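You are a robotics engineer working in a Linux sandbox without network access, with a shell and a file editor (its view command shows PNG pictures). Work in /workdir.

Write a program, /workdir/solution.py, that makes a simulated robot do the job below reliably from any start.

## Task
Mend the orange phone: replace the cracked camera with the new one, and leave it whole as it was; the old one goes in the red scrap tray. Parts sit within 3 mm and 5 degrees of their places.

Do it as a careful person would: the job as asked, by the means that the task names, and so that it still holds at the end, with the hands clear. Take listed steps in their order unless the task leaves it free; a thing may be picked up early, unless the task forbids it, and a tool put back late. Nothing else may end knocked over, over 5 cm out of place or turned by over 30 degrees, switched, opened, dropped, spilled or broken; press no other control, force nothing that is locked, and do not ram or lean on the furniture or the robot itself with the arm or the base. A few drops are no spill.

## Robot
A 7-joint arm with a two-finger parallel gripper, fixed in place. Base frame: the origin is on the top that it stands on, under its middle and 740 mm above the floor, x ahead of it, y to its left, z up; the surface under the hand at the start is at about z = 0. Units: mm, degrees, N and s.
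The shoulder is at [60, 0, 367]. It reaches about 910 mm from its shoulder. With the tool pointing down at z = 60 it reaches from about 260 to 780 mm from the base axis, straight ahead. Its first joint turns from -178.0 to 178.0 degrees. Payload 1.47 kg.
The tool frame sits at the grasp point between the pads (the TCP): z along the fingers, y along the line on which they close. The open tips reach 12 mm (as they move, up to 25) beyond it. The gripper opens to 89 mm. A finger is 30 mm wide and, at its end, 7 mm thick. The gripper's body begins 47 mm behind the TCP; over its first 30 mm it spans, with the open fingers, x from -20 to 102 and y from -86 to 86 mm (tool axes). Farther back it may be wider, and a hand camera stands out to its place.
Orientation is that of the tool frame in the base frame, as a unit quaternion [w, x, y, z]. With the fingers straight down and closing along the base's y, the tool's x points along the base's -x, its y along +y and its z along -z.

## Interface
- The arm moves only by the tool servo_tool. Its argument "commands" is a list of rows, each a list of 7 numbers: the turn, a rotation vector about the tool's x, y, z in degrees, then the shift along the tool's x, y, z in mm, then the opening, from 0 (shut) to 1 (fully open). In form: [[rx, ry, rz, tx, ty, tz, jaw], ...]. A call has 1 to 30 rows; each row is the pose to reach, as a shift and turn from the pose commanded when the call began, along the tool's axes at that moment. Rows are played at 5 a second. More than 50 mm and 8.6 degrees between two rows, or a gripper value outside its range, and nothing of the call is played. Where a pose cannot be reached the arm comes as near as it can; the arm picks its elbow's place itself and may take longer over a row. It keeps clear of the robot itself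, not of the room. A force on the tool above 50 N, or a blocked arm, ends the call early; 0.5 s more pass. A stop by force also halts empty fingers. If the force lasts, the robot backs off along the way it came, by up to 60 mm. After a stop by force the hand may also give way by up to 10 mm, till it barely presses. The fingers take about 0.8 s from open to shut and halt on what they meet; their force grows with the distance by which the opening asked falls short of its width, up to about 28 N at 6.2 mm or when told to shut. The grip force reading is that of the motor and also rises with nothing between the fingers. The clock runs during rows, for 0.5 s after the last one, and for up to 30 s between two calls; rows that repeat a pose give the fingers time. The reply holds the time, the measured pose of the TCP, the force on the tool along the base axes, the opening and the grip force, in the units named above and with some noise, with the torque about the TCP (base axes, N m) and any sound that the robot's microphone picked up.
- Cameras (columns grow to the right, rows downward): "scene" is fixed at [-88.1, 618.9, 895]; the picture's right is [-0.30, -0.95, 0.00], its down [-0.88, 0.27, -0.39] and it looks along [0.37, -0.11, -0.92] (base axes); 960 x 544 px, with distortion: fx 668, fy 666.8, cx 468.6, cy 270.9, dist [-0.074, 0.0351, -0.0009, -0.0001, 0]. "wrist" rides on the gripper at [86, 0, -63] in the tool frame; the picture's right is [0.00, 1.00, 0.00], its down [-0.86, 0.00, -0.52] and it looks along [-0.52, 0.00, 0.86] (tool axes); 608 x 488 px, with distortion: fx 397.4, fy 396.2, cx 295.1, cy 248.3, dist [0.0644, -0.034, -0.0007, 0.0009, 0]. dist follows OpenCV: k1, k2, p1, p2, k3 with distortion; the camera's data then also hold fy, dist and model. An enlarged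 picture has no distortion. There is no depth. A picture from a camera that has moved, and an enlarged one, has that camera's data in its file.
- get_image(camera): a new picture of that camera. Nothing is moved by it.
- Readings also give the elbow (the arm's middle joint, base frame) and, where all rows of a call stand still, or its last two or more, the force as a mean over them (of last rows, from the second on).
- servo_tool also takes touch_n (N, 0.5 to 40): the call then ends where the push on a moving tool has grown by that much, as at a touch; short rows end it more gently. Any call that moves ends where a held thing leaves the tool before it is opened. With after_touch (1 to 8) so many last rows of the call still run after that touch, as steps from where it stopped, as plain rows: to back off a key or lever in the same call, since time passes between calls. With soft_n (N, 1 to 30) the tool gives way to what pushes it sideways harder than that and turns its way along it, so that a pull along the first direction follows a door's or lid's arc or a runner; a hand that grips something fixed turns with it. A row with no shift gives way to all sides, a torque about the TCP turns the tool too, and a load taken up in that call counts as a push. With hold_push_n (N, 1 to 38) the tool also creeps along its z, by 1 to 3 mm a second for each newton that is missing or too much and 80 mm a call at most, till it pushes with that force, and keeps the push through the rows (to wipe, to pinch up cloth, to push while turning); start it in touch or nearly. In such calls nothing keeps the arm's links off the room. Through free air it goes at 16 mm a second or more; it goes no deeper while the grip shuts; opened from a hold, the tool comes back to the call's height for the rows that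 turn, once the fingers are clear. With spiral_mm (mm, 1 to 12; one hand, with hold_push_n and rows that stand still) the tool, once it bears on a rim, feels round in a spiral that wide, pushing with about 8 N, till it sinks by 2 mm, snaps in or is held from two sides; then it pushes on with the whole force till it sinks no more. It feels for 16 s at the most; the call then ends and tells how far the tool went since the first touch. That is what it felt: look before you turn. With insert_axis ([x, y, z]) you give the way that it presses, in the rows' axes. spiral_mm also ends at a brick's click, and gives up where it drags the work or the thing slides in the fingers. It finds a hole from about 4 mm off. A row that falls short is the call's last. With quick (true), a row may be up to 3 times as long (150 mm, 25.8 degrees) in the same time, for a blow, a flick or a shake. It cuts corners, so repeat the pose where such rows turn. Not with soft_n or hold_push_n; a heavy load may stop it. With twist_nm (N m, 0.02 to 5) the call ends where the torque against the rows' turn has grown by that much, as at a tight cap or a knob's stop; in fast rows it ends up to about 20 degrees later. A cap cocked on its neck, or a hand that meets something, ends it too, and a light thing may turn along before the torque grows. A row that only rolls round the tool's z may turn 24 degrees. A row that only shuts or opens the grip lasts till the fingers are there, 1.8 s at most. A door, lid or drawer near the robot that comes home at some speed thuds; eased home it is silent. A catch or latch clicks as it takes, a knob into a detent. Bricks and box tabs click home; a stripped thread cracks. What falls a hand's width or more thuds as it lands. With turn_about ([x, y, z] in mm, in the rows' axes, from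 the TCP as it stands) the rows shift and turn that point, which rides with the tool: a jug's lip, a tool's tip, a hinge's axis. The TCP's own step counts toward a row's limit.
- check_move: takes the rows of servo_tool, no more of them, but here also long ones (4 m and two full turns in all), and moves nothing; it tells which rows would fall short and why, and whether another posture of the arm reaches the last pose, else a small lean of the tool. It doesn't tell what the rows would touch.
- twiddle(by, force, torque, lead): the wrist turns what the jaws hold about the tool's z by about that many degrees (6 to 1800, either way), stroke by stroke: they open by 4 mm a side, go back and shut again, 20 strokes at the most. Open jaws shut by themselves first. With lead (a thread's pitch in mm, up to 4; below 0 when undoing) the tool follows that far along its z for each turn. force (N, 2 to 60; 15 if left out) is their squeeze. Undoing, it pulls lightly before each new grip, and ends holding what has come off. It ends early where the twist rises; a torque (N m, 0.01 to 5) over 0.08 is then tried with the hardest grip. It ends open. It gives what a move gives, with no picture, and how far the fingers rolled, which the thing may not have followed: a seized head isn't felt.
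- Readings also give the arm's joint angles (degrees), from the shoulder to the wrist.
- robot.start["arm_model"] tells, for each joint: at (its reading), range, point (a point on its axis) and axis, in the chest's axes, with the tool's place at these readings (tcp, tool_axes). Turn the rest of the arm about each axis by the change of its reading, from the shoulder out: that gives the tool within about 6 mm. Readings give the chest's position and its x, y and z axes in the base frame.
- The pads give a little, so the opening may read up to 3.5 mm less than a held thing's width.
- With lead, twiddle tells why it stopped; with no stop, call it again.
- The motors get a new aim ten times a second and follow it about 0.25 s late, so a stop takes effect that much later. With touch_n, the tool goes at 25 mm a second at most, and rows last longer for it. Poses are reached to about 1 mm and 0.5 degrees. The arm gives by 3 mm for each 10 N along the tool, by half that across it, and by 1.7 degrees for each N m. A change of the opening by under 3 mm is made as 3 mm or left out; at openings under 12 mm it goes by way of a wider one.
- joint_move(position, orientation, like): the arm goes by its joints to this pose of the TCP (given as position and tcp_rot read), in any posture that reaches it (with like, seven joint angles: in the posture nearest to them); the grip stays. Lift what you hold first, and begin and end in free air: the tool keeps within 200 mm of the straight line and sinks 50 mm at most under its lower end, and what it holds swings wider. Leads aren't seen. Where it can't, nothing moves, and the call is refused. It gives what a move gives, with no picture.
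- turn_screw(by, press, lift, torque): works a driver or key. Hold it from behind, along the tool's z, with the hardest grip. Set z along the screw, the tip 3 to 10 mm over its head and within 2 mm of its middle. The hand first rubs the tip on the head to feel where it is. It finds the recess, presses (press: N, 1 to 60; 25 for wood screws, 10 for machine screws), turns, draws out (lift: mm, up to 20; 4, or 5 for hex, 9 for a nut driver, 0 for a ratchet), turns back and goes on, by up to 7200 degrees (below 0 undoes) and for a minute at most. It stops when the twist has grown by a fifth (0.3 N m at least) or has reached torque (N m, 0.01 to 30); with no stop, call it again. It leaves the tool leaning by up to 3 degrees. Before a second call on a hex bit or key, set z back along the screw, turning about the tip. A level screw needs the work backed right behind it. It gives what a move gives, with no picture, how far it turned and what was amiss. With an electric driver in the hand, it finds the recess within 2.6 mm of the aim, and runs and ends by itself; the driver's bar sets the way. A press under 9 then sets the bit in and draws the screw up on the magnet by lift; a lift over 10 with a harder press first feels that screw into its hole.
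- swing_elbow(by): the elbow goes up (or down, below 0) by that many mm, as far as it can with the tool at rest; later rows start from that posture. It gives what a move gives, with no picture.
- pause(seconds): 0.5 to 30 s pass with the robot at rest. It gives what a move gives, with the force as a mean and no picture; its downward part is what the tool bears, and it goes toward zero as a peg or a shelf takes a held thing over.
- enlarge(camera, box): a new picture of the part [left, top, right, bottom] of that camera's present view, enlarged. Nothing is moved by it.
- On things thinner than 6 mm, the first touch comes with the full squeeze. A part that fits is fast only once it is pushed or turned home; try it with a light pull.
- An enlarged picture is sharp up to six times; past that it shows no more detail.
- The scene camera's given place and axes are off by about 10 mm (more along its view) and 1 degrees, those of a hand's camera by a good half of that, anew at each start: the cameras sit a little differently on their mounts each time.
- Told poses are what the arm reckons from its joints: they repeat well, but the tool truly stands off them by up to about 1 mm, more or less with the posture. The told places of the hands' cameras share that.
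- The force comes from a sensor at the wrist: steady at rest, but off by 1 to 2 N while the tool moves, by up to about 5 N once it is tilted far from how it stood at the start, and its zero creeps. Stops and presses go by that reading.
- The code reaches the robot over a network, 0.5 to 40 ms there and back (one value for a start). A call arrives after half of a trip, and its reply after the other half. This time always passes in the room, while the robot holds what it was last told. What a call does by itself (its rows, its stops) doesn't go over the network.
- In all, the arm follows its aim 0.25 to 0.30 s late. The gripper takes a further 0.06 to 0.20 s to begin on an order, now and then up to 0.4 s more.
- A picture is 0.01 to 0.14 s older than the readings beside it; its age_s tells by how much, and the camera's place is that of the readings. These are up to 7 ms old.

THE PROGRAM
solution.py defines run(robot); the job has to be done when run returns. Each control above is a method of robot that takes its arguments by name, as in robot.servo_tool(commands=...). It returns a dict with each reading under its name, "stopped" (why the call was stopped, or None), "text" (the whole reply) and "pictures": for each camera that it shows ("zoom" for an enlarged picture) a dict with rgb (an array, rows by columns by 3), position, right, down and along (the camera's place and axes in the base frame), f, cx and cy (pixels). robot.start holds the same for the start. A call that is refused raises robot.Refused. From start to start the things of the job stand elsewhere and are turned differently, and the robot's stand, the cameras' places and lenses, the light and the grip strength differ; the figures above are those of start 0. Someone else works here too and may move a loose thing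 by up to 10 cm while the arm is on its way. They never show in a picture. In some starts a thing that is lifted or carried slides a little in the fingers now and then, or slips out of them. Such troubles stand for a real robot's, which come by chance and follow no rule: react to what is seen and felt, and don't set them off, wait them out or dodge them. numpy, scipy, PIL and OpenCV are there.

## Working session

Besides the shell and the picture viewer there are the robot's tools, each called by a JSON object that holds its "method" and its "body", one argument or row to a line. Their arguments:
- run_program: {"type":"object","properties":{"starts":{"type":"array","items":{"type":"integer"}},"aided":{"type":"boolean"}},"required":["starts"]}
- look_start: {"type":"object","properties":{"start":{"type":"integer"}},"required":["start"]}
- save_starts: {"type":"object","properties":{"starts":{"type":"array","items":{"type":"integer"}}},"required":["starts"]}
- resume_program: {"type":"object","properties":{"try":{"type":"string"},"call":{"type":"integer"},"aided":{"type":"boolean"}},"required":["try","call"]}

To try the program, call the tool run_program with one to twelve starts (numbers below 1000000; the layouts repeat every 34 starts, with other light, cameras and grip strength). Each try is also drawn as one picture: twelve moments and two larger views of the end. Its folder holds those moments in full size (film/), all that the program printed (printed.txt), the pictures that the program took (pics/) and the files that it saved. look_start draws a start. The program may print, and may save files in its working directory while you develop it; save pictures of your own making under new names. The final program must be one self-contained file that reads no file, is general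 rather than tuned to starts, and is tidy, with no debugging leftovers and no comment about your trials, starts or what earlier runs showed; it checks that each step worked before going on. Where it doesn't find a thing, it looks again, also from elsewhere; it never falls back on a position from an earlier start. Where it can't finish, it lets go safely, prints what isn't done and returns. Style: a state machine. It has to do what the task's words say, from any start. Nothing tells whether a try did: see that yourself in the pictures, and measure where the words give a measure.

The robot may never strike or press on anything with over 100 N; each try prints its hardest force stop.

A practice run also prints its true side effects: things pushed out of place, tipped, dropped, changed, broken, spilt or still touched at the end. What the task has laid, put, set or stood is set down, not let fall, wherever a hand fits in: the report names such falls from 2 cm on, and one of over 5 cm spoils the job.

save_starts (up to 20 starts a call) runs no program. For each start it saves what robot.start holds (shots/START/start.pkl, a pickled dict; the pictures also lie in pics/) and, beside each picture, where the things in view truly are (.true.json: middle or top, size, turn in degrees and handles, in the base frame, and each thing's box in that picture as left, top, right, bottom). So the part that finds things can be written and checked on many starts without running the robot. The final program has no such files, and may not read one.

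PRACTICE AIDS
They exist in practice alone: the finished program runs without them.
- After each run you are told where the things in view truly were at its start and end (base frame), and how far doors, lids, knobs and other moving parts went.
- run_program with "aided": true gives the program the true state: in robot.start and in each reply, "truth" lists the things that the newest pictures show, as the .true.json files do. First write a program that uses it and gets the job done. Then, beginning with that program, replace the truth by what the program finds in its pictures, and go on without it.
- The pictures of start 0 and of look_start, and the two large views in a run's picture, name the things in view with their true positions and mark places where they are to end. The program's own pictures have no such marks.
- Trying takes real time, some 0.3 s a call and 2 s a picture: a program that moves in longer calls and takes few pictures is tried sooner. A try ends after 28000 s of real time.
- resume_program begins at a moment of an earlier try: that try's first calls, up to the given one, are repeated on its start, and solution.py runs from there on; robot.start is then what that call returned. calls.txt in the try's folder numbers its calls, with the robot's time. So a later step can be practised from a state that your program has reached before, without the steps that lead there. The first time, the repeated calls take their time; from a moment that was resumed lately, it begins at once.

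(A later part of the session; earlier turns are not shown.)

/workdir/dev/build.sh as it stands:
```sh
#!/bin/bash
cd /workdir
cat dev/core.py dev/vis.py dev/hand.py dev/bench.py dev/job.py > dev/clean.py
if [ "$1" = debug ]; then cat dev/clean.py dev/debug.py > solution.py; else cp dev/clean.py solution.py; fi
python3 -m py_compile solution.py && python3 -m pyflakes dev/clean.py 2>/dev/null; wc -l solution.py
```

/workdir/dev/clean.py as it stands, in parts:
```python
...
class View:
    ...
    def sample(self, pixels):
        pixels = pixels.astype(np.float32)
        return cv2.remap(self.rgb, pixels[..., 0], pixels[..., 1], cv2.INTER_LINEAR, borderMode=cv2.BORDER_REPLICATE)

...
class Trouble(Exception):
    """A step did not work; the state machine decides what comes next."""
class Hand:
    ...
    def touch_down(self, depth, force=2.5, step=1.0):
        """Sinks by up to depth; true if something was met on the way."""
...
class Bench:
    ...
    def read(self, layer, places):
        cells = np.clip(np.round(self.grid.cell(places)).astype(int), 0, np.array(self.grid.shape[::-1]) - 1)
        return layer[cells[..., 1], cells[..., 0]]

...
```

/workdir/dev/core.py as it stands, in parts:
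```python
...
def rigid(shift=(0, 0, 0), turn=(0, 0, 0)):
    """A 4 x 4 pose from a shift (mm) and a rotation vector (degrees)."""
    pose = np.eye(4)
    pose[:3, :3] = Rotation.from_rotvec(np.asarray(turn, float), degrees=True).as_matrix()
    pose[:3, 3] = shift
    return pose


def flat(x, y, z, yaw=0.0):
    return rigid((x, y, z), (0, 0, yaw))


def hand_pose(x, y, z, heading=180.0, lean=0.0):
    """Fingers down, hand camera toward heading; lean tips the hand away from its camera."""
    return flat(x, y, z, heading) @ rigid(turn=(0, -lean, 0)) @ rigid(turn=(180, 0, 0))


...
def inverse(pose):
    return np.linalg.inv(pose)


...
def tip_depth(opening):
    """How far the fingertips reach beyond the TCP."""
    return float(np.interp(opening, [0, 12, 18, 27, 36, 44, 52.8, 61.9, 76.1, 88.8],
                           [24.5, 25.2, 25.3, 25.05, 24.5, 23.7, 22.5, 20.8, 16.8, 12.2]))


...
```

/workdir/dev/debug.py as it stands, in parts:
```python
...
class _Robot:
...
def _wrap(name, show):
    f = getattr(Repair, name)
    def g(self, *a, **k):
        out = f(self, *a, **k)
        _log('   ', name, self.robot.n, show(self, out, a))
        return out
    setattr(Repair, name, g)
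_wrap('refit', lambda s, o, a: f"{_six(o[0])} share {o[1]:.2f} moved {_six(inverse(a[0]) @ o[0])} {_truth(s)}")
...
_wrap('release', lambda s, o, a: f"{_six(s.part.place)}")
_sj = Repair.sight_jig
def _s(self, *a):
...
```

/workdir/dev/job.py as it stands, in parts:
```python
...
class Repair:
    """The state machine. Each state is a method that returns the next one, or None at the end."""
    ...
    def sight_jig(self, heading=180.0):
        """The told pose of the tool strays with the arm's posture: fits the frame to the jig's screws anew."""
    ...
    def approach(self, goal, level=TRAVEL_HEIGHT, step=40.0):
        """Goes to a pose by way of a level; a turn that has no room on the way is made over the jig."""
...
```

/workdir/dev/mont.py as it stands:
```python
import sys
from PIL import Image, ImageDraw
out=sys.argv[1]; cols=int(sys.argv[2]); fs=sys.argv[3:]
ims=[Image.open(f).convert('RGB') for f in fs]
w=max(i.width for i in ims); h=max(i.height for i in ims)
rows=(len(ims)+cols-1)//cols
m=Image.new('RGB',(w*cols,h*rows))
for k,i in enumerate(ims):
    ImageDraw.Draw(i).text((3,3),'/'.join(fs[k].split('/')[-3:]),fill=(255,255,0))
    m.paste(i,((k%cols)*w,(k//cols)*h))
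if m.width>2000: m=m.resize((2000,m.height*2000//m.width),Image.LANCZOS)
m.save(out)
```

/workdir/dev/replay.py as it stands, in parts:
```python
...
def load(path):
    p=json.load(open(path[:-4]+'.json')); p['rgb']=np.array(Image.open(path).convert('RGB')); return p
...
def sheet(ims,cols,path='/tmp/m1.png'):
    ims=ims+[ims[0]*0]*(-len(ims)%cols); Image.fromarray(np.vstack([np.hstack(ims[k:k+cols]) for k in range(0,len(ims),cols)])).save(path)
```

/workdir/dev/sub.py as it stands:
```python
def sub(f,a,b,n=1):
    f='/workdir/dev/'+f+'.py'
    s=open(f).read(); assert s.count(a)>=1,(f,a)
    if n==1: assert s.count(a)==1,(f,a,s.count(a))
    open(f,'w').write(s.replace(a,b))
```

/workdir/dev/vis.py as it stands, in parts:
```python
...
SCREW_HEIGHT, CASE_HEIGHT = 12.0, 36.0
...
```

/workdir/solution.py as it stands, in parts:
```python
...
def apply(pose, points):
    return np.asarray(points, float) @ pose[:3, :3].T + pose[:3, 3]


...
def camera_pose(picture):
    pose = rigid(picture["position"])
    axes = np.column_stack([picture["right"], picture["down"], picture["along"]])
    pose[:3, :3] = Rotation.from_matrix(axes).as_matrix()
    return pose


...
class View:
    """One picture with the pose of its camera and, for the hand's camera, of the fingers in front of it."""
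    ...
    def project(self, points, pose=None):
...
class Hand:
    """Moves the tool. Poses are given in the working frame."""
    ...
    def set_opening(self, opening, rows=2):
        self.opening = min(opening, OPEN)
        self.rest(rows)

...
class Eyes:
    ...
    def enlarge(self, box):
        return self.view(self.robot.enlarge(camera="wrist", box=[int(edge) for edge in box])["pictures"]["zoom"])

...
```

{"method": "run_program", "body": {
  "starts": [0,1,3,14,16,18,7,50],
  "aided": true
}}

```text
start 0: the program ran to its end; ended at 74 s after 52 calls; force stops 0; side effects: none; picture: runs/053_start0/film.png
truly, at the start (base frame, mm): opened chassis middle [220.0, 520.0, 23.0], turned -90.0 degrees; rear shell middle [220.0, 520.0, 30.0], turned -90.0 degrees; new camera middle [312.0, 568.0, 2.0], turned 46.0 degrees; bumper case middle [220.0, 520.0, 31.0], turned -90.0 degrees; red scrap tray top [275.0, 665.0, 4.0], turned -90.0 degrees; round cell middle [185.0, 130.0, 35.0], turned -90.0 degrees; round cell middle [237.0, 130.0, 35.0], turned -40.0 degrees
truly, at the end (base frame, mm): opened chassis middle [220.0, 520.0, 23.0], turned -90.0 degrees; rear shell middle [220.0, 520.0, 30.0], turned -90.0 degrees; new camera middle [312.0, 568.0, 2.0], turned 46.0 degrees; bumper case middle [220.0, 520.0, 31.0], turned -90.0 degrees; red scrap tray top [275.0, 665.0, 4.0], turned -90.0 degrees; scrap tray middle [275.0, 665.0, 8.0], turned -90.0 degrees; round cell middle [237.0, 130.0, 35.0], turned -40.0 degrees; round cell middle [185.0, 88.0, 35.0], turned 10.0 degrees
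[0.49, 0.49, 0.59] [([-10.0, -110.0, 2.0], -0.01), ([-205.0, -40.0, 0.0], 0.39)]

start 1: the program ran to its end; ended at 74 s after 52 calls; force stops 0; side effects: none; picture: runs/053_start1/film.png
truly, at the start (base frame, mm): opened chassis middle [520.0, -220.0, 23.0], turned -180.0 degrees; rear shell middle [520.0, -220.0, 30.0], turned -180.0 degrees; new camera middle [495.0, -96.0, 2.0], turned 107.0 degrees; bumper case middle [520.0, -220.0, 31.0], turned -180.0 degrees; red scrap tray top [626.0, -317.0, 4.0], turned -126.0 degrees
truly, at the end (base frame, mm): rear shell middle [520.0, -220.0, 30.0], turned 180.0 degrees; new camera middle [495.0, -96.0, 2.0], turned 107.0 degrees; bumper case middle [520.0, -220.0, 31.0], turned 180.0 degrees; red scrap tray top [626.0, -317.0, 4.0], turned -126.0 degrees; scrap tray middle [626.0, -317.0, 8.0], turned -126.0 degrees; repair leaflet middle [453.0, -519.0, 133.0], turned 180.0 degrees
[0.41, 0.51, 0.41] [([-10.0, -110.0, 2.0], -0.19), ([20.0, 200.0, 0.0], -0.19)]

start 3: the program ran to its end; ended at 79 s after 52 calls; force stops 0; side effects: none; picture: runs/053_start3/film.png
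truly, at the start (base frame, mm): opened chassis middle [488.0, 106.0, 23.0], turned -135.0 degrees; rear shell middle [488.0, 106.0, 30.0], turned -135.0 degrees; new camera middle [436.0, 2.0, 4.0], turned -103.0 degrees; bumper case middle [488.0, 106.0, 31.0], turned -135.0 degrees; red scrap tray top [594.0, 18.0, 4.0], turned -123.0 degrees; repair leaflet middle [685.0, -119.0, 133.0], turned -135.0 degrees; scrap tray middle [594.0, 18.0, 8.0], turned -123.0 degrees
truly, at the end (base frame, mm): opened chassis middle [488.0, 106.0, 23.0], turned -135.0 degrees; rear shell middle [488.0, 106.0, 30.0], turned -135.0 degrees; new camera middle [436.0, 2.0, 4.0], turned -103.0 degrees; bumper case middle [488.0, 106.0, 31.0], turned -135.0 degrees; red scrap tray top [594.0, 18.0, 4.0], turned -123.0 degrees; scrap tray middle [594.0, 18.0, 8.0], turned -123.0 degrees
[0.03, -0.07, -0.17] [([-10.0, -110.0, 2.0], -0.27), ([-195.0, 70.0, 0.0], -0.67)]

start 14: the program ran to its end; ended at 72 s after 52 calls; force stops 0; side effects: none; picture: runs/053_start14/film.png
truly, at the start (base frame, mm): opened chassis middle [453.0, 71.0, 23.0], turned -135.0 degrees; rear shell middle [453.0, 71.0, 30.0], turned -135.0 degrees; new camera middle [424.0, 176.0, 2.0], turned 52.0 degrees; bumper case middle [453.0, 71.0, 31.0], turned -135.0 degrees; red scrap tray top [594.0, 134.0, 4.0], turned -135.0 degrees; scrap tray middle [594.0, 134.0, 8.0], turned -135.0 degrees
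truly, at the end (base frame, mm): opened chassis middle [453.0, 71.0, 23.0], turned -135.0 degrees; rear shell middle [453.0, 71.0, 30.0], turned -135.0 degrees; new camera middle [424.0, 176.0, 2.0], turned 52.0 degrees; bumper case middle [453.0, 71.0, 31.0], turned -135.0 degrees; red scrap tray top [594.0, 134.0, 4.0], turned -135.0 degrees; scrap tray middle [594.0, 134.0, 8.0], turned -135.0 degrees; repair leaflet middle [571.0, -162.0, 133.0], turned -132.0 degrees
[0.7, 0.9, 0.7] [([-10.0, -110.0, 2.0], 0.6), ([-200.0, -55.0, 0.0], 0.5)]

start 16: the program ran to its end; ended at 79 s after 58 calls; force stops 0; side effects: none; picture: runs/053_start16/film.png
truly, at the start (base frame, mm): rear shell middle [523.0, 141.0, 30.0], turned -135.0 degrees; new camera middle [701.0, 209.0, 2.0], turned 119.0 degrees; bumper case middle [523.0, 141.0, 31.0], turned -135.0 degrees; red scrap tray top [443.0, 286.0, 4.0], turned -2.0 degrees; scrap tray middle [443.0, 286.0, 8.0], turned -2.0 degrees; repair leaflet middle [655.0, -106.0, 133.0], turned -142.0 degrees; round cell middle [223.0, -110.0, 35.0], turned -135.0 degrees; round cell middle [259.0, -146.0, 35.0], turned -85.0 degrees; round cell middle [193.0, -139.0, 35.0], turned -35.0 degrees; round cell middle [230.0, -176.0, 35.0], turned 15.0 degrees
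truly, at the end (base frame, mm): rear shell middle [523.0, 141.0, 30.0], turned -135.0 degrees; new camera middle [701.0, 209.0, 2.0], turned 119.0 degrees; bumper case middle [523.0, 141.0, 31.0], turned -135.0 degrees; scrap tray middle [443.0, 286.0, 8.0], turned -2.0 degrees
[4.53, 4.43, 4.63] [([-10.0, -110.0, 2.0], 2.83), ([-210.0, -55.0, 0.0], 3.03), ([-220.0, 260.0, 0.0], 5.23)]

start 18: the program ran to its end; ended at 74 s after 52 calls; force stops 0; side effects: none; picture: runs/053_start18/film.png
truly, at the start (base frame, mm): opened chassis middle [220.0, 520.0, 23.0], turned -90.0 degrees; rear shell middle [220.0, 520.0, 30.0], turned -90.0 degrees; new camera middle [100.0, 463.0, 2.0], turned 91.0 degrees; bumper case middle [220.0, 520.0, 31.0], turned -90.0 degrees; red scrap tray top [290.0, 642.0, 4.0], turned -127.0 degrees; scrap tray middle [290.0, 642.0, 8.0], turned -127.0 degrees
truly, at the end (base frame, mm): opened chassis middle [220.0, 520.0, 23.0], turned -90.0 degrees; rear shell middle [220.0, 520.0, 30.0], turned -90.0 degrees; new camera middle [100.0, 463.0, 2.0], turned 91.0 degrees; bumper case middle [220.0, 520.0, 31.0], turned -90.0 degrees; red scrap tray top [290.0, 642.0, 4.0], turned -127.0 degrees; scrap tray middle [290.0, 642.0, 8.0], turned -127.0 degrees
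[0.24, 0.24, 0.44] [([-10.0, -110.0, 2.0], 0.04), ([-210.0, 35.0, 0.0], -0.16)]

start 7: the program ran to its end; ended at 77 s after 53 calls; force stops 0; side effects: none; picture: runs/053_start7/film.png
truly, at the start (base frame, mm): opened chassis middle [283.0, -594.0, 23.0], turned 135.0 degrees; rear shell middle [283.0, -594.0, 30.0], turned 135.0 degrees; new camera middle [181.0, -719.0, 2.0], turned -11.0 degrees; bumper case middle [283.0, -594.0, 31.0], turned 135.0 degrees; red scrap tray top [392.0, -509.0, 4.0], turned -54.0 degrees; round cell middle [32.0, -293.0, 35.0], turned 135.0 degrees; round cell middle [-5.0, -330.0, 35.0], turned -175.0 degrees; round cell middle [2.0, -264.0, 35.0], turned -125.0 degrees; round cell middle [-27.0, -234.0, 35.0], turned -25.0 degrees; round cell middle [-64.0, -271.0, 35.0], turned 25.0 degrees; scrap tray middle [392.0, -509.0, 8.0], turned -54.0 degrees; round cell middle [-57.0, -204.0, 35.0], turned 75.0 degrees; round cell middle [-94.0, -241.0, 35.0], turned 125.0 degrees
truly, at the end (base frame, mm): opened chassis middle [283.0, -594.0, 23.0], turned 135.0 degrees; rear shell middle [283.0, -594.0, 30.0], turned 135.0 degrees; new camera middle [181.0, -719.0, 2.0], turned -11.0 degrees; bumper case middle [283.0, -594.0, 31.0], turned 135.0 degrees; red scrap tray top [392.0, -509.0, 4.0], turned -54.0 degrees; scrap tray middle [392.0, -509.0, 8.0], turned -54.0 degrees; round cell middle [32.0, -293.0, 35.0], turned 135.0 degrees; round cell middle [2.0, -264.0, 35.0], turned -125.0 degrees; contact plate middle [-68.0, -380.0, 19.0], turned 137.0 degrees; round cell middle [-64.0, -271.0, 35.0], turned 25.0 degrees
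[0.68, 0.58, 0.58] [([-10.0, -110.0, 2.0], 0.48), ([-190.0, -90.0, 0.0], 0.38)]

start 50: the program ran to its end; ended at 76 s after 52 calls; force stops 0; side effects: none; picture: runs/053_start50/film.png
truly, at the start (base frame, mm): opened chassis middle [523.0, 141.0, 23.0], turned -135.0 degrees; rear shell middle [523.0, 141.0, 30.0], turned -135.0 degrees; new camera middle [701.0, 209.0, 2.0], turned 119.0 degrees; bumper case middle [523.0, 141.0, 31.0], turned -135.0 degrees; red scrap tray top [443.0, 286.0, 4.0], turned -2.0 degrees; repair leaflet middle [655.0, -106.0, 133.0], turned -142.0 degrees; contact plate middle [309.0, -210.0, 19.0], turned -133.0 degrees; round cell middle [259.0, -146.0, 35.0], turned -85.0 degrees; round cell middle [230.0, -176.0, 35.0], turned 15.0 degrees; round cell middle [223.0, -110.0, 35.0], turned -135.0 degrees; round cell middle [193.0, -139.0, 35.0], turned -35.0 degrees; round cell middle [200.0, -206.0, 35.0], turned 115.0 degrees; charger board middle [228.0, -291.0, 19.0], turned -137.0 degrees; round cell middle [163.0, -169.0, 35.0], turned 65.0 degrees; round cell middle [170.0, -236.0, 35.0], turned -145.0 degrees; round cell middle [134.0, -199.0, 35.0], turned 165.0 degrees
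truly, at the end (base frame, mm): rear shell middle [523.0, 141.0, 30.0], turned -135.0 degrees; new camera middle [701.0, 209.0, 2.0], turned 119.0 degrees; bumper case middle [523.0, 141.0, 31.0], turned -135.0 degrees; red scrap tray top [443.0, 286.0, 4.0], turned -2.0 degrees; scrap tray middle [443.0, 286.0, 8.0], turned -2.0 degrees; repair leaflet middle [655.0, -106.0, 133.0], turned -142.0 degrees
[0.49, 0.79, 0.69] [([-10.0, -110.0, 2.0], 0.29), ([15.0, 205.0, 0.0], 0.19)]
```

```bash
cd /workdir/dev; python3 - <<'EOF'
from sub import sub
sub('job','''        eyes.error, hand.frame = eyes.error @ error, hand.frame @ jig
        self.measured = True
        return self.choose_step
''','''        eyes.error, hand.frame = eyes.error @ error, hand.frame @ jig
        return self.feel_height

    def feel_height(self):
        """Pictures do not tell how far the fingertips are below the hand's camera; a light touch on the case does."""
        hand, eyes = self.hand, self.eyes
        self.sight_jig()
        hand.opening = 18
        level = CASE_HEIGHT + CASE_CROWN + tip_depth(hand.opening)
        self.approach(hand_pose(-8, 0, level + 10))
        if not hand.touch_down(20):
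            raise Trouble("the phone was not felt")
        early = flat(0, 0, hand.height - level)
        hand.frame = hand.frame @ early
        eyes.error = inverse(early @ eyes.mount) @ inverse(early) @ eyes.mount @ eyes.error
        self.measured = True
        return self.choose_step
''')
EOF
python3 - <<'EOF'
import numpy as np
exec(open('/workdir/dev/core.py').read())
# check: frame raised by e => told tool in the frame is lower by e; the camera must stay where it was in the frame
mount=rigid((86,0,-63),(10,-30,90)); err=rigid((1,2,3),(0.3,0.2,0.1)); tool=hand_pose(-8,0,70); e=flat(0,0,4)
before=tool@mount@err
tool2=inverse(e)@tool
err2=inverse(mount)@inverse(e)@mount@err
print(np.round(tool2@mount@err2-before,3))
EOF
```

```text
[[-0.  0.  0. -0.]
 [ 0.  0.  0. -0.]
 [ 0.  0.  0.  0.]
 [ 0.  0.  0.  0.]]
```

```bash
cd /workdir/dev; python3 - <<'EOF'
from sub import sub
sub('job','''        eyes.error = inverse(early @ eyes.mount) @ inverse(early) @ eyes.mount @ eyes.error
''','''        eyes.error = inverse(early @ eyes.mount) @ eyes.mount @ eyes.error
''')
sub('job','''TIP_GAP = 0.8 ''','''CASE_CROWN = 0.5        # the case's back stands this much higher than its edges show
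TIP_GAP = 0.8 ''')
EOF
cat >> debug.py <<'EOF'
EOF
python3 - <<'EOF'
s=open('/workdir/dev/debug.py').read()
s=s.replace("_sj = Repair.sight_jig","_wrap('feel_height', lambda s, o, a: f\"frame z {s.hand.frame[2, 3]:.2f}\")\n_sj = Repair.sight_jig")
s=s.replace("    setattr(Repair, name, g)","    g.__name__ = name\n    setattr(Repair, name, g)")
open('/workdir/dev/debug.py','w').write(s)
EOF
cd ..; dev/build.sh debug
```

```text
1658 solution.py
```

{"method": "run_program", "body": {
  "starts": [16,1,2,4,5,6,8,10,12],
  "aided": true
}}

```text
start 16: the program ran to its end; ended at 324 s after 251 calls; force stops 0; side effects: none; picture: runs/054_start16/film.png
truly, at the start (base frame, mm): rear shell middle [523.0, 141.0, 30.0], turned -135.0 degrees; new camera middle [701.0, 209.0, 2.0], turned 119.0 degrees; bumper case middle [523.0, 141.0, 31.0], turned -135.0 degrees; red scrap tray top [443.0, 286.0, 4.0], turned -2.0 degrees; scrap tray middle [443.0, 286.0, 8.0], turned -2.0 degrees; repair leaflet middle [655.0, -106.0, 133.0], turned -142.0 degrees; round cell middle [223.0, -110.0, 35.0], turned -135.0 degrees; round cell middle [259.0, -146.0, 35.0], turned -85.0 degrees; round cell middle [193.0, -139.0, 35.0], turned -35.0 degrees; round cell middle [230.0, -176.0, 35.0], turned 15.0 degrees
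truly, at the end (base frame, mm): opened chassis middle [523.0, 141.0, 23.0], turned -135.0 degrees; customer board middle [550.0, 115.0, 26.0], turned -135.0 degrees; lower board middle [489.0, 175.0, 26.0], turned -135.0 degrees; fitted battery middle [516.0, 149.0, 28.0], turned -135.0 degrees; lens bracket middle [443.0, -45.0, 5.0], turned -135.0 degrees; top shield middle [506.0, -3.0, 7.0], turned -135.0 degrees; speaker box middle [489.0, 175.0, 29.0], turned -135.0 degrees; rear shell middle [372.0, 4.0, 7.0], turned -135.0 degrees; new camera middle [701.0, 209.0, 2.0], turned 119.0 degrees; second camera middle [557.0, 107.0, 29.0], turned -135.0 degrees; third camera middle [547.0, 97.0, 29.0], turned -135.0 degrees; chip can middle [550.0, 131.0, 29.0], turned -135.0 degrees; sim reader middle [533.0, 115.0, 29.0], turned -135.0 degrees; bumper case middle [431.0, 64.0, 8.0], turned -135.0 degrees; cracked camera middle [463.0, 222.0, 2.0], turned -152.0 degrees; red scrap tray top [443.0, 286.0, 4.0], turned -2.0 degrees
188 scrap a move was cut short (stopped in row 13: the held thing left the tool; the commanded pose is now the measured one)
224 pick_up a finger met something beside the cracked camera
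251 pick_up the fingers missed the cracked camera
debug stop
calls 251 t 323.8 real 250

start 1: the program ran to its end; ended at 633 s after 497 calls; force stops 0; side effects: none; picture: runs/054_start1/film.png
truly, at the start (base frame, mm): opened chassis middle [520.0, -220.0, 23.0], turned -180.0 degrees; rear shell middle [520.0, -220.0, 30.0], turned -180.0 degrees; new camera middle [495.0, -96.0, 2.0], turned 107.0 degrees; bumper case middle [520.0, -220.0, 31.0], turned -180.0 degrees; red scrap tray top [626.0, -317.0, 4.0], turned -126.0 degrees
truly, at the end (base frame, mm): opened chassis middle [520.0, -220.0, 23.0], turned -180.0 degrees; rear shell middle [520.0, -220.0, 30.0], turned -180.0 degrees; bumper case middle [520.0, -220.0, 31.0], turned -180.0 degrees; cracked camera middle [621.0, -315.0, 6.0], turned -180.0 degrees; red scrap tray top [626.0, -317.0, 4.0], turned -126.0 degrees; scrap tray middle [626.0, -317.0, 8.0], turned -126.0 degrees; repair leaflet middle [453.0, -519.0, 133.0], turned 180.0 degrees
367 pick_up the rear shell is not where it was
calls 497 t 633.3 real 483

start 2: the program ran to its end; ended at 621 s after 494 calls; force stops 0; side effects: none; picture: runs/054_start2/film.png
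truly, at the start (base frame, mm): opened chassis middle [488.0, 106.0, 23.0], turned -135.0 degrees; rear shell middle [488.0, 106.0, 30.0], turned -135.0 degrees; new camera middle [438.0, 228.0, 2.0], turned -2.0 degrees; bumper case middle [488.0, 106.0, 31.0], turned -135.0 degrees; red scrap tray top [629.0, 170.0, 4.0], turned -135.0 degrees; contact plate middle [274.0, -245.0, 19.0], turned -133.0 degrees; round cell middle [224.0, -182.0, 35.0], turned -85.0 degrees; round cell middle [194.0, -211.0, 35.0], turned 15.0 degrees; round cell middle [187.0, -145.0, 35.0], turned -135.0 degrees; round cell middle [158.0, -175.0, 35.0], turned -35.0 degrees; repair leaflet middle [719.0, -24.0, 133.0], turned -135.0 degrees; round cell middle [165.0, -241.0, 35.0], turned 115.0 degrees; round cell middle [128.0, -204.0, 35.0], turned 65.0 degrees; charger board middle [192.0, -327.0, 19.0], turned -137.0 degrees; round cell middle [135.0, -271.0, 35.0], turned -145.0 degrees; round cell middle [98.0, -234.0, 35.0], turned 165.0 degrees
truly, at the end (base frame, mm): opened chassis middle [488.0, 106.0, 23.0], turned -135.0 degrees; bumper case middle [488.0, 106.0, 31.0], turned -136.0 degrees; cracked camera middle [621.0, 177.0, 6.0], turned -135.0 degrees; red scrap tray top [630.0, 170.0, 4.0], turned -135.0 degrees; scrap tray middle [630.0, 170.0, 8.0], turned -135.0 degrees; repair leaflet middle [719.0, -24.0, 133.0], turned -135.0 degrees
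420 pick_up the bumper case is not where it was
calls 494 t 620.9 real 475

start 4: the program ran to its end; ended at 633 s after 497 calls; force stops 0; side effects: none; picture: runs/054_start4/film.png
truly, at the start (base frame, mm): opened chassis middle [520.0, -220.0, 23.0], turned -180.0 degrees; rear shell middle [520.0, -220.0, 30.0], turned -180.0 degrees; new camera middle [542.0, -55.0, 2.0], turned -163.0 degrees; bumper case middle [520.0, -220.0, 31.0], turned -180.0 degrees; red scrap tray top [638.0, -73.0, 4.0], turned -86.0 degrees; contact plate middle [120.0, -317.0, 19.0], turned -178.0 degrees; round cell middle [130.0, -237.0, 35.0], turned -130.0 degrees; round cell middle [88.0, -237.0, 35.0], turned -30.0 degrees; round cell middle [130.0, -185.0, 35.0], turned 180.0 degrees; round cell middle [46.0, -237.0, 35.0], turned 70.0 degrees; charger board middle [5.0, -317.0, 19.0], turned 178.0 degrees; round cell middle [88.0, -185.0, 35.0], turned -80.0 degrees; round cell middle [4.0, -237.0, 35.0], turned 170.0 degrees; round cell middle [46.0, -185.0, 35.0], turned 20.0 degrees; power bank leaflet middle [-95.0, -519.0, 133.0], turned 180.0 degrees; round cell middle [4.0, -185.0, 35.0], turned 120.0 degrees
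truly, at the end (base frame, mm): opened chassis middle [520.0, -220.0, 23.0], turned -180.0 degrees; bumper case middle [520.0, -220.0, 31.0], turned 180.0 degrees; cracked camera middle [632.0, -73.0, 6.0], turned 180.0 degrees; red scrap tray top [638.0, -73.0, 4.0], turned -86.0 degrees; scrap tray middle [638.0, -73.0, 8.0], turned -86.0 degrees; repair leaflet middle [579.0, -487.0, 133.0], turned -180.0 degrees
calls 497 t 633.4 real 491

start 5: the program ran to its end; ended at 613 s after 485 calls; force stops 0; side effects: none; picture: runs/054_start5/film.png
truly, at the start (base frame, mm): opened chassis middle [559.0, 177.0, 23.0], turned -135.0 degrees; rear shell middle [559.0, 177.0, 30.0], turned -135.0 degrees; new camera middle [632.0, 242.0, 2.0], turned -48.0 degrees; bumper case middle [559.0, 177.0, 31.0], turned -135.0 degrees; red scrap tray top [463.0, 298.0, 4.0], turned -66.0 degrees; scrap tray middle [463.0, 298.0, 8.0], turned -66.0 degrees
truly, at the end (base frame, mm): opened chassis middle [559.0, 177.0, 23.0], turned -135.0 degrees; rear shell middle [559.0, 177.0, 30.0], turned -136.0 degrees; bumper case middle [559.0, 177.0, 31.0], turned -136.0 degrees; cracked camera middle [455.0, 296.0, 6.0], turned -135.0 degrees; red scrap tray top [463.0, 298.0, 4.0], turned -66.0 degrees; scrap tray middle [463.0, 298.0, 8.0], turned -66.0 degrees
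calls 485 t 613.3 real 466

start 6: the program ran to its end; ended at 656 s after 513 calls; force stops 0; side effects: none; picture: runs/054_start6/film.png
truly, at the start (base frame, mm): opened chassis middle [520.0, -220.0, 23.0], turned -180.0 degrees; rear shell middle [520.0, -220.0, 30.0], turned -180.0 degrees; new camera middle [631.0, -77.0, 2.0], turned -33.0 degrees; bumper case middle [520.0, -220.0, 31.0], turned -180.0 degrees; red scrap tray top [666.0, -249.0, 4.0], turned 163.0 degrees; contact plate middle [120.0, -317.0, 19.0], turned -178.0 degrees; round cell middle [130.0, -237.0, 35.0], turned -130.0 degrees; round cell middle [88.0, -237.0, 35.0], turned -30.0 degrees; round cell middle [130.0, -185.0, 35.0], turned 180.0 degrees; round cell middle [46.0, -237.0, 35.0], turned 70.0 degrees; round cell middle [88.0, -185.0, 35.0], turned -80.0 degrees; charger board middle [5.0, -317.0, 19.0], turned 178.0 degrees; round cell middle [4.0, -237.0, 35.0], turned 170.0 degrees; round cell middle [46.0, -185.0, 35.0], turned 20.0 degrees; round cell middle [4.0, -185.0, 35.0], turned 120.0 degrees; power bank leaflet middle [-95.0, -519.0, 133.0], turned 180.0 degrees
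truly, at the end (base frame, mm): opened chassis middle [520.0, -220.0, 23.0], turned -180.0 degrees; bumper case middle [520.0, -220.0, 31.0], turned 179.0 degrees; cracked camera middle [665.0, -241.0, 6.0], turned -180.0 degrees; red scrap tray top [666.0, -249.0, 4.0], turned 163.0 degrees; scrap tray middle [666.0, -249.0, 8.0], turned 163.0 degrees; repair leaflet middle [522.0, -484.0, 133.0], turned -179.0 degrees
439 pick_up the bumper case is not where it was
calls 513 t 655.6 real 523

start 8: the program ran to its end; ended at 637 s after 497 calls; force stops 0; side effects: none; picture: runs/054_start8/film.png
truly, at the start (base frame, mm): opened chassis middle [559.0, 177.0, 23.0], turned -135.0 degrees; rear shell middle [559.0, 177.0, 30.0], turned -135.0 degrees; new camera middle [513.0, 311.0, 2.0], turned -56.0 degrees; bumper case middle [559.0, 177.0, 31.0], turned -135.0 degrees; red scrap tray top [465.0, 114.0, 6.0], turned 144.0 degrees; scrap tray middle [465.0, 114.0, 10.0], turned 144.0 degrees; round cell middle [258.0, -74.0, 35.0], turned -135.0 degrees
truly, at the end (base frame, mm): rear shell middle [559.0, 177.0, 30.0], turned -135.0 degrees; bumper case middle [559.0, 177.0, 31.0], turned -135.0 degrees; cracked camera middle [461.0, 109.0, 8.0], turned -135.0 degrees; red scrap tray top [465.0, 114.0, 6.0], turned 144.0 degrees; scrap tray middle [465.0, 114.0, 10.0], turned 144.0 degrees; repair leaflet middle [687.0, -36.0, 133.0], turned -129.0 degrees; round cell middle [235.0, -170.0, 35.0], turned 115.0 degrees; round cell middle [199.0, -134.0, 35.0], turned 65.0 degrees
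420 pick_up the bumper case is not where it was
calls 497 t 637.3 real 482

start 10: the program ran to its end; ended at 788 s after 592 calls; force stops 0; side effects: none; picture: runs/054_start10/film.png
truly, at the start (base frame, mm): opened chassis middle [559.0, 177.0, 23.0], turned -135.0 degrees; rear shell middle [559.0, 177.0, 30.0], turned -135.0 degrees; new camera middle [456.0, 242.0, 2.0], turned -83.0 degrees; bumper case middle [559.0, 177.0, 31.0], turned -135.0 degrees; red scrap tray top [666.0, 211.0, 4.0], turned -135.0 degrees; round cell middle [295.0, -111.0, 35.0], turned -85.0 degrees; round cell middle [258.0, -74.0, 35.0], turned -135.0 degrees; scrap tray middle [666.0, 211.0, 8.0], turned -135.0 degrees; round cell middle [265.0, -141.0, 35.0], turned 15.0 degrees; contact plate middle [344.0, -175.0, 19.0], turned -133.0 degrees; round cell middle [228.0, -104.0, 35.0], turned -35.0 degrees; repair leaflet middle [804.0, -3.0, 133.0], turned -135.0 degrees; round cell middle [199.0, -134.0, 35.0], turned 65.0 degrees
truly, at the end (base frame, mm): opened chassis middle [559.0, 177.0, 23.0], turned -135.0 degrees; rear shell middle [559.0, 177.0, 30.0], turned -135.0 degrees; bumper case middle [559.0, 177.0, 31.0], turned -135.0 degrees; cracked camera middle [660.0, 213.0, 6.0], turned -136.0 degrees; red scrap tray top [666.0, 211.0, 4.0], turned -135.0 degrees; scrap tray middle [666.0, 211.0, 8.0], turned -135.0 degrees; repair leaflet middle [804.0, -3.0, 133.0], turned -135.0 degrees
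234 seat a move was cut short (stopped in row 13: the held thing left the tool; the commanded pose is now the measured one)
calls 592 t 787.8 real 590

start 12: the program ran to its end; ended at 652 s after 506 calls; force stops 0; side effects: none; picture: runs/054_start12/film.png
truly, at the start (base frame, mm): opened chassis middle [594.0, 212.0, 23.0], turned -135.0 degrees; rear shell middle [594.0, 212.0, 30.0], turned -135.0 degrees; new camera middle [659.0, 271.0, 2.0], turned -11.0 degrees; bumper case middle [594.0, 212.0, 31.0], turned -135.0 degrees; red scrap tray top [702.0, 405.0, 4.0], turned -104.0 degrees; contact plate middle [380.0, -139.0, 19.0], turned -133.0 degrees; round cell middle [330.0, -76.0, 35.0], turned -85.0 degrees; round cell middle [300.0, -105.0, 35.0], turned 15.0 degrees; repair leaflet middle [731.0, -38.0, 133.0], turned -140.0 degrees; round cell middle [293.0, -39.0, 35.0], turned -135.0 degrees; round cell middle [271.0, -135.0, 35.0], turned 115.0 degrees; round cell middle [264.0, -69.0, 35.0], turned -35.0 degrees; charger board middle [298.0, -221.0, 19.0], turned -137.0 degrees; round cell middle [241.0, -165.0, 35.0], turned -145.0 degrees; round cell middle [234.0, -98.0, 35.0], turned 65.0 degrees; round cell middle [204.0, -128.0, 35.0], turned 165.0 degrees
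truly, at the end (base frame, mm): opened chassis middle [594.0, 212.0, 23.0], turned -135.0 degrees; rear shell middle [594.0, 212.0, 30.0], turned -135.0 degrees; bumper case middle [594.0, 212.0, 31.0], turned -135.0 degrees; cracked camera middle [692.0, 391.0, 6.0], turned -147.0 degrees; red scrap tray top [702.0, 405.0, 4.0], turned -104.0 degrees; scrap tray middle [702.0, 405.0, 8.0], turned -104.0 degrees; repair leaflet middle [731.0, -38.0, 133.0], turned -140.0 degrees
calls 506 t 652.5 real 516
```

```bash
cd /workdir; sed -n '/pull_off cracked/,$p' runs/054_start16/log.txt | cut -c1-200; for s in 1 2 6 8; do grep -B6 -A1 '!!' runs/054_start$s/log.txt | cut -c1-200; done
```

```text
pull_off cracked camera call 172 t 223.0
    refit 176 [49.3 14.3 30.7  0.  -0.  -0. ] share 1.00 moved [ 1.3 -0.7 -0.   0.  -0.  -0. ] truth [46.4 12.6 25.9] top 31.0 yaw 0.2 tilt 0
     # 181 {'touch_n': 3} [48.9 20.2 52.5] F [-0.2  0.   0.5] w 17.3  stopped in row 3: touch
     # 183 {} [48.9 20.2 53.4] F [-0.3 -0.1  0.5] w 13.0 pop 
    grip 184 tool [48.9 20.2 53.4] head 90 w 13.0 hold [-5.9  0.4 21.8]
    refit 186 [49.6 15.2 31.5  0.  -0.   0.3] share 1.00 moved [ 0.3  0.9 -0.1  0.  -0.   0.4] truth [46.4 12.6 25.9] top 32.0 yaw 0.2 tilt 0
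scrap cracked camera call 187 t 240.9
     # 188 {} [-154.9   45.2   66.9] F [-0.1 -0.1  0.1] w 0.0  stopped in row 13: the held thing left the tool
!! 188 a move was cut short (stopped in row 13: the held thing left the tool; the commanded pose is now the measured one)
recover cracked camera call 188 t 244.3
    release 191 [-154.1   41.3    7.9    0.     0.     0.9]
    jig [-0.7  0.6 -0.   0. ] [  48.   27.  -29.  124.   24.   34. -134.]
    survey 200 tray [-162.1   47.3   15.4   -0.     0.   133. ]
fetch cracked camera call 200 t 261.9
    inspect_camera 203 [-154.1   41.3    7.9] -> None up truth [-101.4   11.6   -1.1] top 5.0 yaw -16.8 tilt 0
    jig [-0.4  0.1  0.1  0. ] [  53.   29.  -35.  124.   29.   35. -138.]
    inspect_camera 217 [-100.   15.    4.] -> [-100.1   14.1    2.4    0.     0.    72.5] up truth [-101.    11.5   -1.2] top 5.0 yaw -16.9 tilt 0
pick_up cracked camera call 217 t 277.0
    refit 221 [-100.3   13.3    2.7   -0.     0.   -16.8] share 1.00 moved [ 0.  -0.8  0.2 -0.   0.   0.7] truth [-101.    11.5   -1.2] top 5.0 yaw -16.9 tilt 0
     # 224 {'touch_n': 3} [-104.4    0.9   28.8] F [ 0.2 -0.2  0.7] w 18.7  stopped in row 3: touch
!! 224 a finger met something beside the cracked camera
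recover cracked camera call 224 t 287.8
    jig [ 1.  -0.3 -0.1 -0. ] [  31.   24.  -13.  126.   11.   31. -125.]
    survey 236 tray [-160.6   46.5   15.4   -0.     0.   132.9]
fetch cracked camera call 236 t 305.5
    inspect_camera 242 [-100.1   14.1    2.4] -> [-100.5   14.     4.4    0.     0.    72.8] up truth [-102.1   11.8   -1.1] top 5.0 yaw -16.8 tilt 0
pick_up cracked camera call 242 t 310.5
    refit 246 [-99.8  14.4   4.4   0.   -0.  -17.1] share 1.00 moved [ 0.6  0.6 -0.   0.   0.   0.1] truth [-102.1   11.8   -1.1] top 5.0 yaw -16.8 tilt 0
     # 249 {'touch_n': 3} [-103.7    1.6   29.5] F [-0.1 -0.2  0.6] w 19.4  stopped in row 3: touch
!! 251 the fingers missed the cracked camera
    jig [-0.1 -0.1 -0.2  0. ] [  -4.   29.  -20.  120.   18.   34. -128.]
    survey 361 tray [ 97.9 107.4  15.    0.    0.   53.8]
fetch rear shell call 361 t 456.5
    inspect_layer 364 [  -9.8 -204.8   11.9    0.     0.    -0. ] -> [  -8.7 -203.4   11.9    0.     0.     0. ] truth [  -9.3 -203.6    7.2] top 13.0 yaw -0.2 tilt 0
pick_up rear shell call 364 t 459.6
    refit 367 [   1.6 -207.5   12.3    0.    -0.     0. ] share 0.27 moved [10.3 -4.1  0.4  0.  -0.   0. ] truth [  42.7 -207.8    7.2] top 13.0 yaw -0.2 tilt 0
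!! 367 the rear shell is not where it was
recover rear shell call 367 t 463.3
    jig [-0.  -0.1  0.   0. ] [  26.   18.  -11.  136.    8.   26. -126.]
    survey 414 tray [ 52.8 145.6  16.1  -0.   -0.   -0. ]
fetch bumper case call 414 t 521.5
    inspect_layer 417 [ -10.7 -119.7   13.     0.     0.    -0.1] -> [  -9.7 -119.6   13.     0.     0.     0.1] truth [  -9.5 -118.4    8.6] top 13.0 yaw 0.0 tilt 0
pick_up bumper case call 417 t 524.2
    refit 420 [   1.  -121.5   12.9    0.     0.    -1.1] share 0.13 moved [10.7 -1.9 -0.1  0.   0.  -1.2] truth [   2.6 -141.7    8.6] top 13.0 yaw -1.0 tilt 0
!! 420 the bumper case is not where it was
recover bumper case call 420 t 528.1
    jig [-0.1 -0.2 -0.2  0. ] [  -0.   30.  -24.  120.   21.   35. -130.]
    survey 433 tray [ 29.7 144.6  15.5   0.    0.  -17. ]
fetch bumper case call 433 t 559.8
    inspect_layer 436 [  -9.9 -119.    13.     0.     0.     0.1] -> [  -8.2 -119.7   13.     0.     0.     0.1] truth [  -8.5 -119.     8.5] top 13.0 yaw -0.1 tilt 0
pick_up bumper case call 436 t 562.4
    refit 439 [  -5.  -119.6   13.7   -0.    -0.     0.8] share 0.03 moved [ 3.2  0.1  0.7 -0.  -0.   0.7] truth [  -3.6 -149.     8.5] top 13.0 yaw -0.1 tilt 0
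!! 439 the bumper case is not where it was
recover bumper case call 439 t 566.2
    jig [-0.1  0.1 -0.1  0. ] [  31.   30.  -11.  116.   10.   35. -121.]
    survey 414 tray [ -22.6 -109.1   16.2   -0.    -0.   -80.9]
fetch bumper case call 414 t 531.2
    inspect_layer 417 [  10.2 -204.6   13.     0.     0.    -0. ] -> [  12.1 -204.5   13.     0.     0.    -0. ] truth [  10.8 -204.6    8.3] top 13.0 yaw 0.0 tilt 0
pick_up bumper case call 417 t 534.5
    refit 420 [   4.6 -204.1   13.     0.    -0.     0.7] share 0.02 moved [-7.5  0.4  0.   0.  -0.   0.7] truth [  31.3 -213.8    8.3] top 13.0 yaw 0.0 tilt 0
!! 420 the bumper case is not where it was
recover bumper case call 420 t 538.2
```

```bash
cd /workdir; f=$(ls runs/054_start16/pics/*.png | tail -14 | tr '\n' ' '); python3 dev/mont.py /tmp/m1.png 5 $f runs/054_start16/film/$(ls runs/054_start16/film | tail -1)
```

```text
(no output)
```

View /tmp/m1.png

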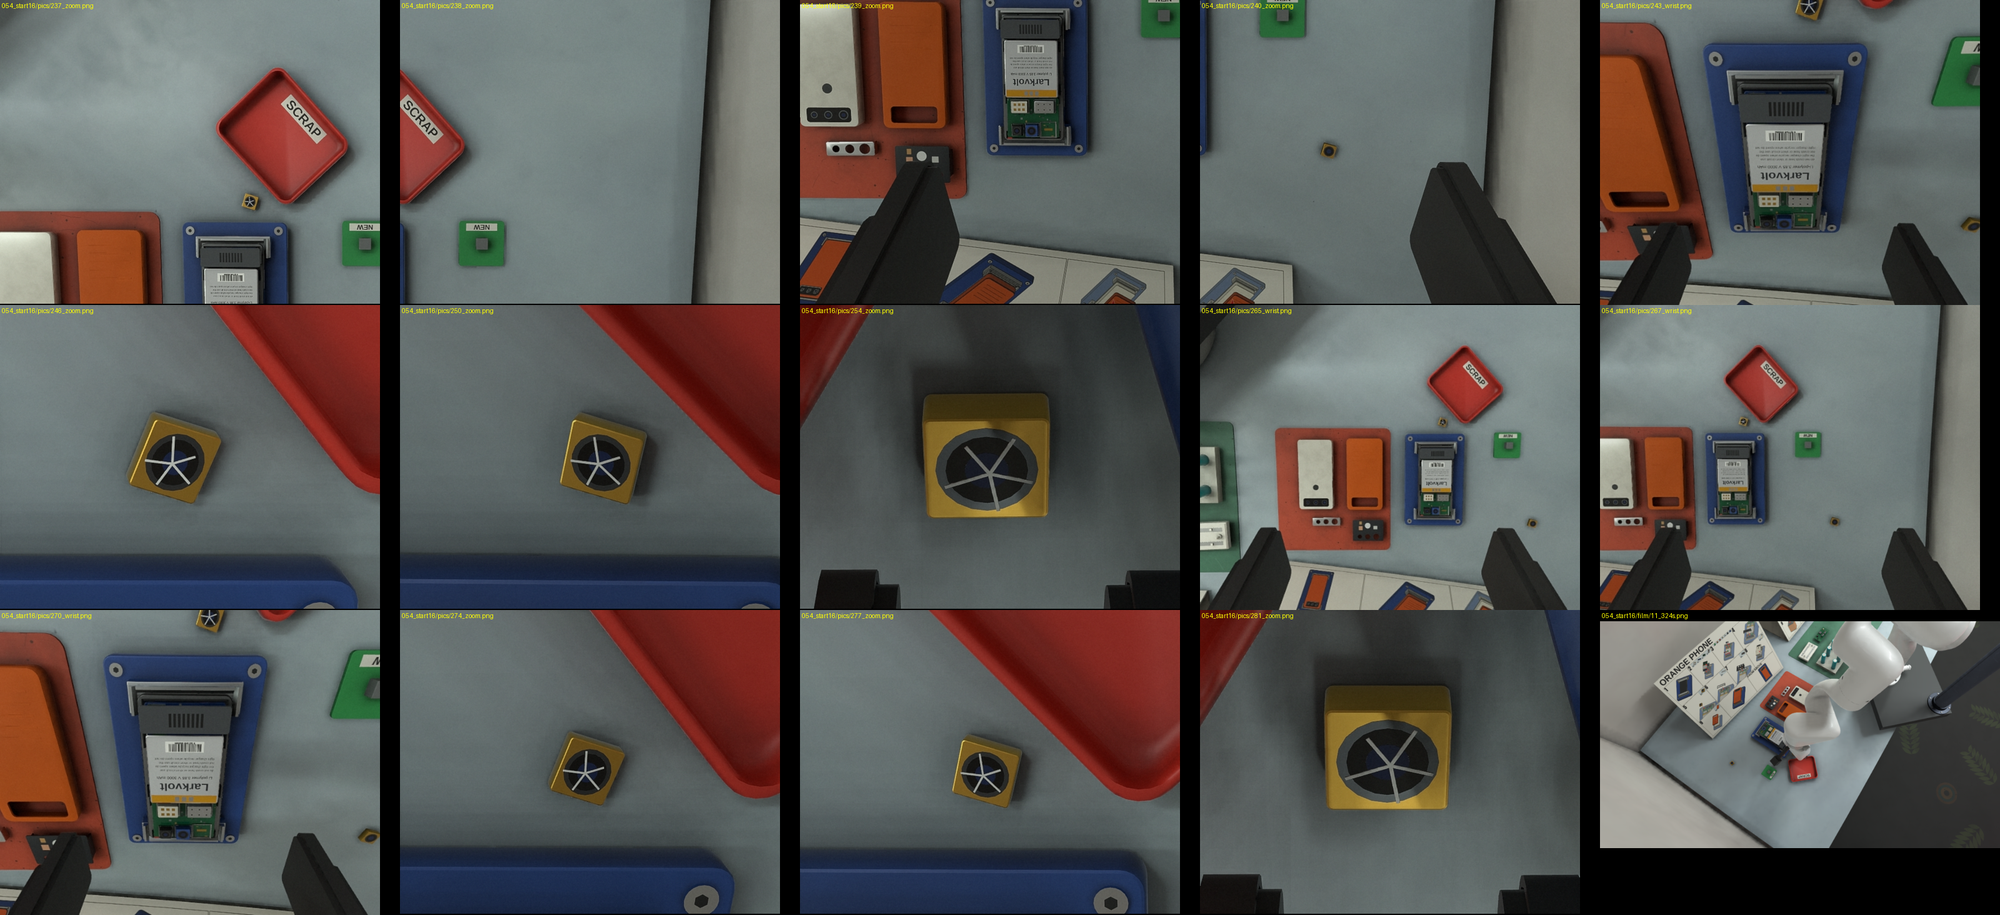

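```bash
cd /workdir; dev/build.sh; cat > dev/e7.py <<'EOF'

def run(robot):
    import pickle
    hand=Hand(robot); cam=robot.start['pictures']['scene']; C=camera_pose(cam)
    al=C[:3,2]; out=[]
    p=C[:3,3]+al*480+C[:3,1]*(-20)
    z=np.array([-0.2,0.98,0]); z=z-al*(z@al); z/=np.linalg.norm(z)
    for name,x in (('front',al),('side',np.cross(al,z)),('side2',-np.cross(al,z))):
        R=np.column_stack([x,np.cross(z,x),z]); q=Rotation.from_matrix(R).as_quat()
        try: hand.reading=robot.joint_move(position=p.tolist(),orientation=[q[3],*q[:3]])
        except robot.Refused as e: print(name,str(e)[:100]); continue
        for op in (19,60):
            hand.set_opening(op,8)
            px=View(cam,C).project(apply(hand.pose,(0,0,-10)))
            pic=robot.enlarge(camera='scene',box=[int(px[0]-140),int(px[1]-80),int(px[0]+140),int(px[1]+80)])['pictures']['zoom']
            out.append((name,hand.width,hand.pose,pic))
    pickle.dump(out,open('f.pkl','wb'))
EOF
cat dev/e7.py >> solution.py
```

```text
1586 solution.py
```

{"method": "run_program", "body": {
  "starts": [0],
  "aided": true
}}

```text
start 0: the program ran to its end; ended at 26 s after 15 calls; force stops 0; side effects: none; picture: runs/055_start0/film.png
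truly, at the start (base frame, mm): opened chassis middle [220.0, 520.0, 23.0], turned -90.0 degrees; rear shell middle [220.0, 520.0, 30.0], turned -90.0 degrees; new camera middle [312.0, 568.0, 2.0], turned 46.0 degrees; bumper case middle [220.0, 520.0, 31.0], turned -90.0 degrees; red scrap tray top [275.0, 665.0, 4.0], turned -90.0 degrees; round cell middle [185.0, 130.0, 35.0], turned -90.0 degrees; round cell middle [237.0, 130.0, 35.0], turned -40.0 degrees
truly, at the end (base frame, mm): rear shell middle [220.0, 520.0, 30.0], turned -90.0 degrees; new camera middle [312.0, 568.0, 2.0], turned 46.0 degrees; bumper case middle [220.0, 520.0, 31.0], turned -90.0 degrees; red scrap tray top [275.0, 665.0, 4.0], turned -90.0 degrees
```

```bash
cd /workdir; cat > /tmp/a.py <<'EOF'
exec(open('/workdir/dev/replay.py').read())
D=pickle.load(open('/workdir/runs/055_start0/f.pkl','rb'))
ims=[]
for name,w,T,pic in D:
    v=View(pic,camera_pose(pic)); s=0.2
    a,b=np.meshgrid(np.arange(-70,70,s),np.arange(-60,45,s))
    P=np.dstack([0*a,a,b]) if name=='front' else np.dstack([a,0*a,b])
    im=np.clip((v.sample(v.project(apply(T,P)))/255)**0.55*255,0,255).astype(np.uint8).copy()
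    for k in range(0,im.shape[0],50): im[k,::4]=(255,0,0)
    for k in range(0,im.shape[1],50): im[::4,k]=(255,0,0)
    ims.append(im); print(name,w)
sheet([ims[0],ims[1],ims[2],ims[3]],2)
EOF
python3 /tmp/a.py
```

```text
front 18.7
front 60.0
side 18.7
side 60.5
side2 19.2
side2 60.5
```

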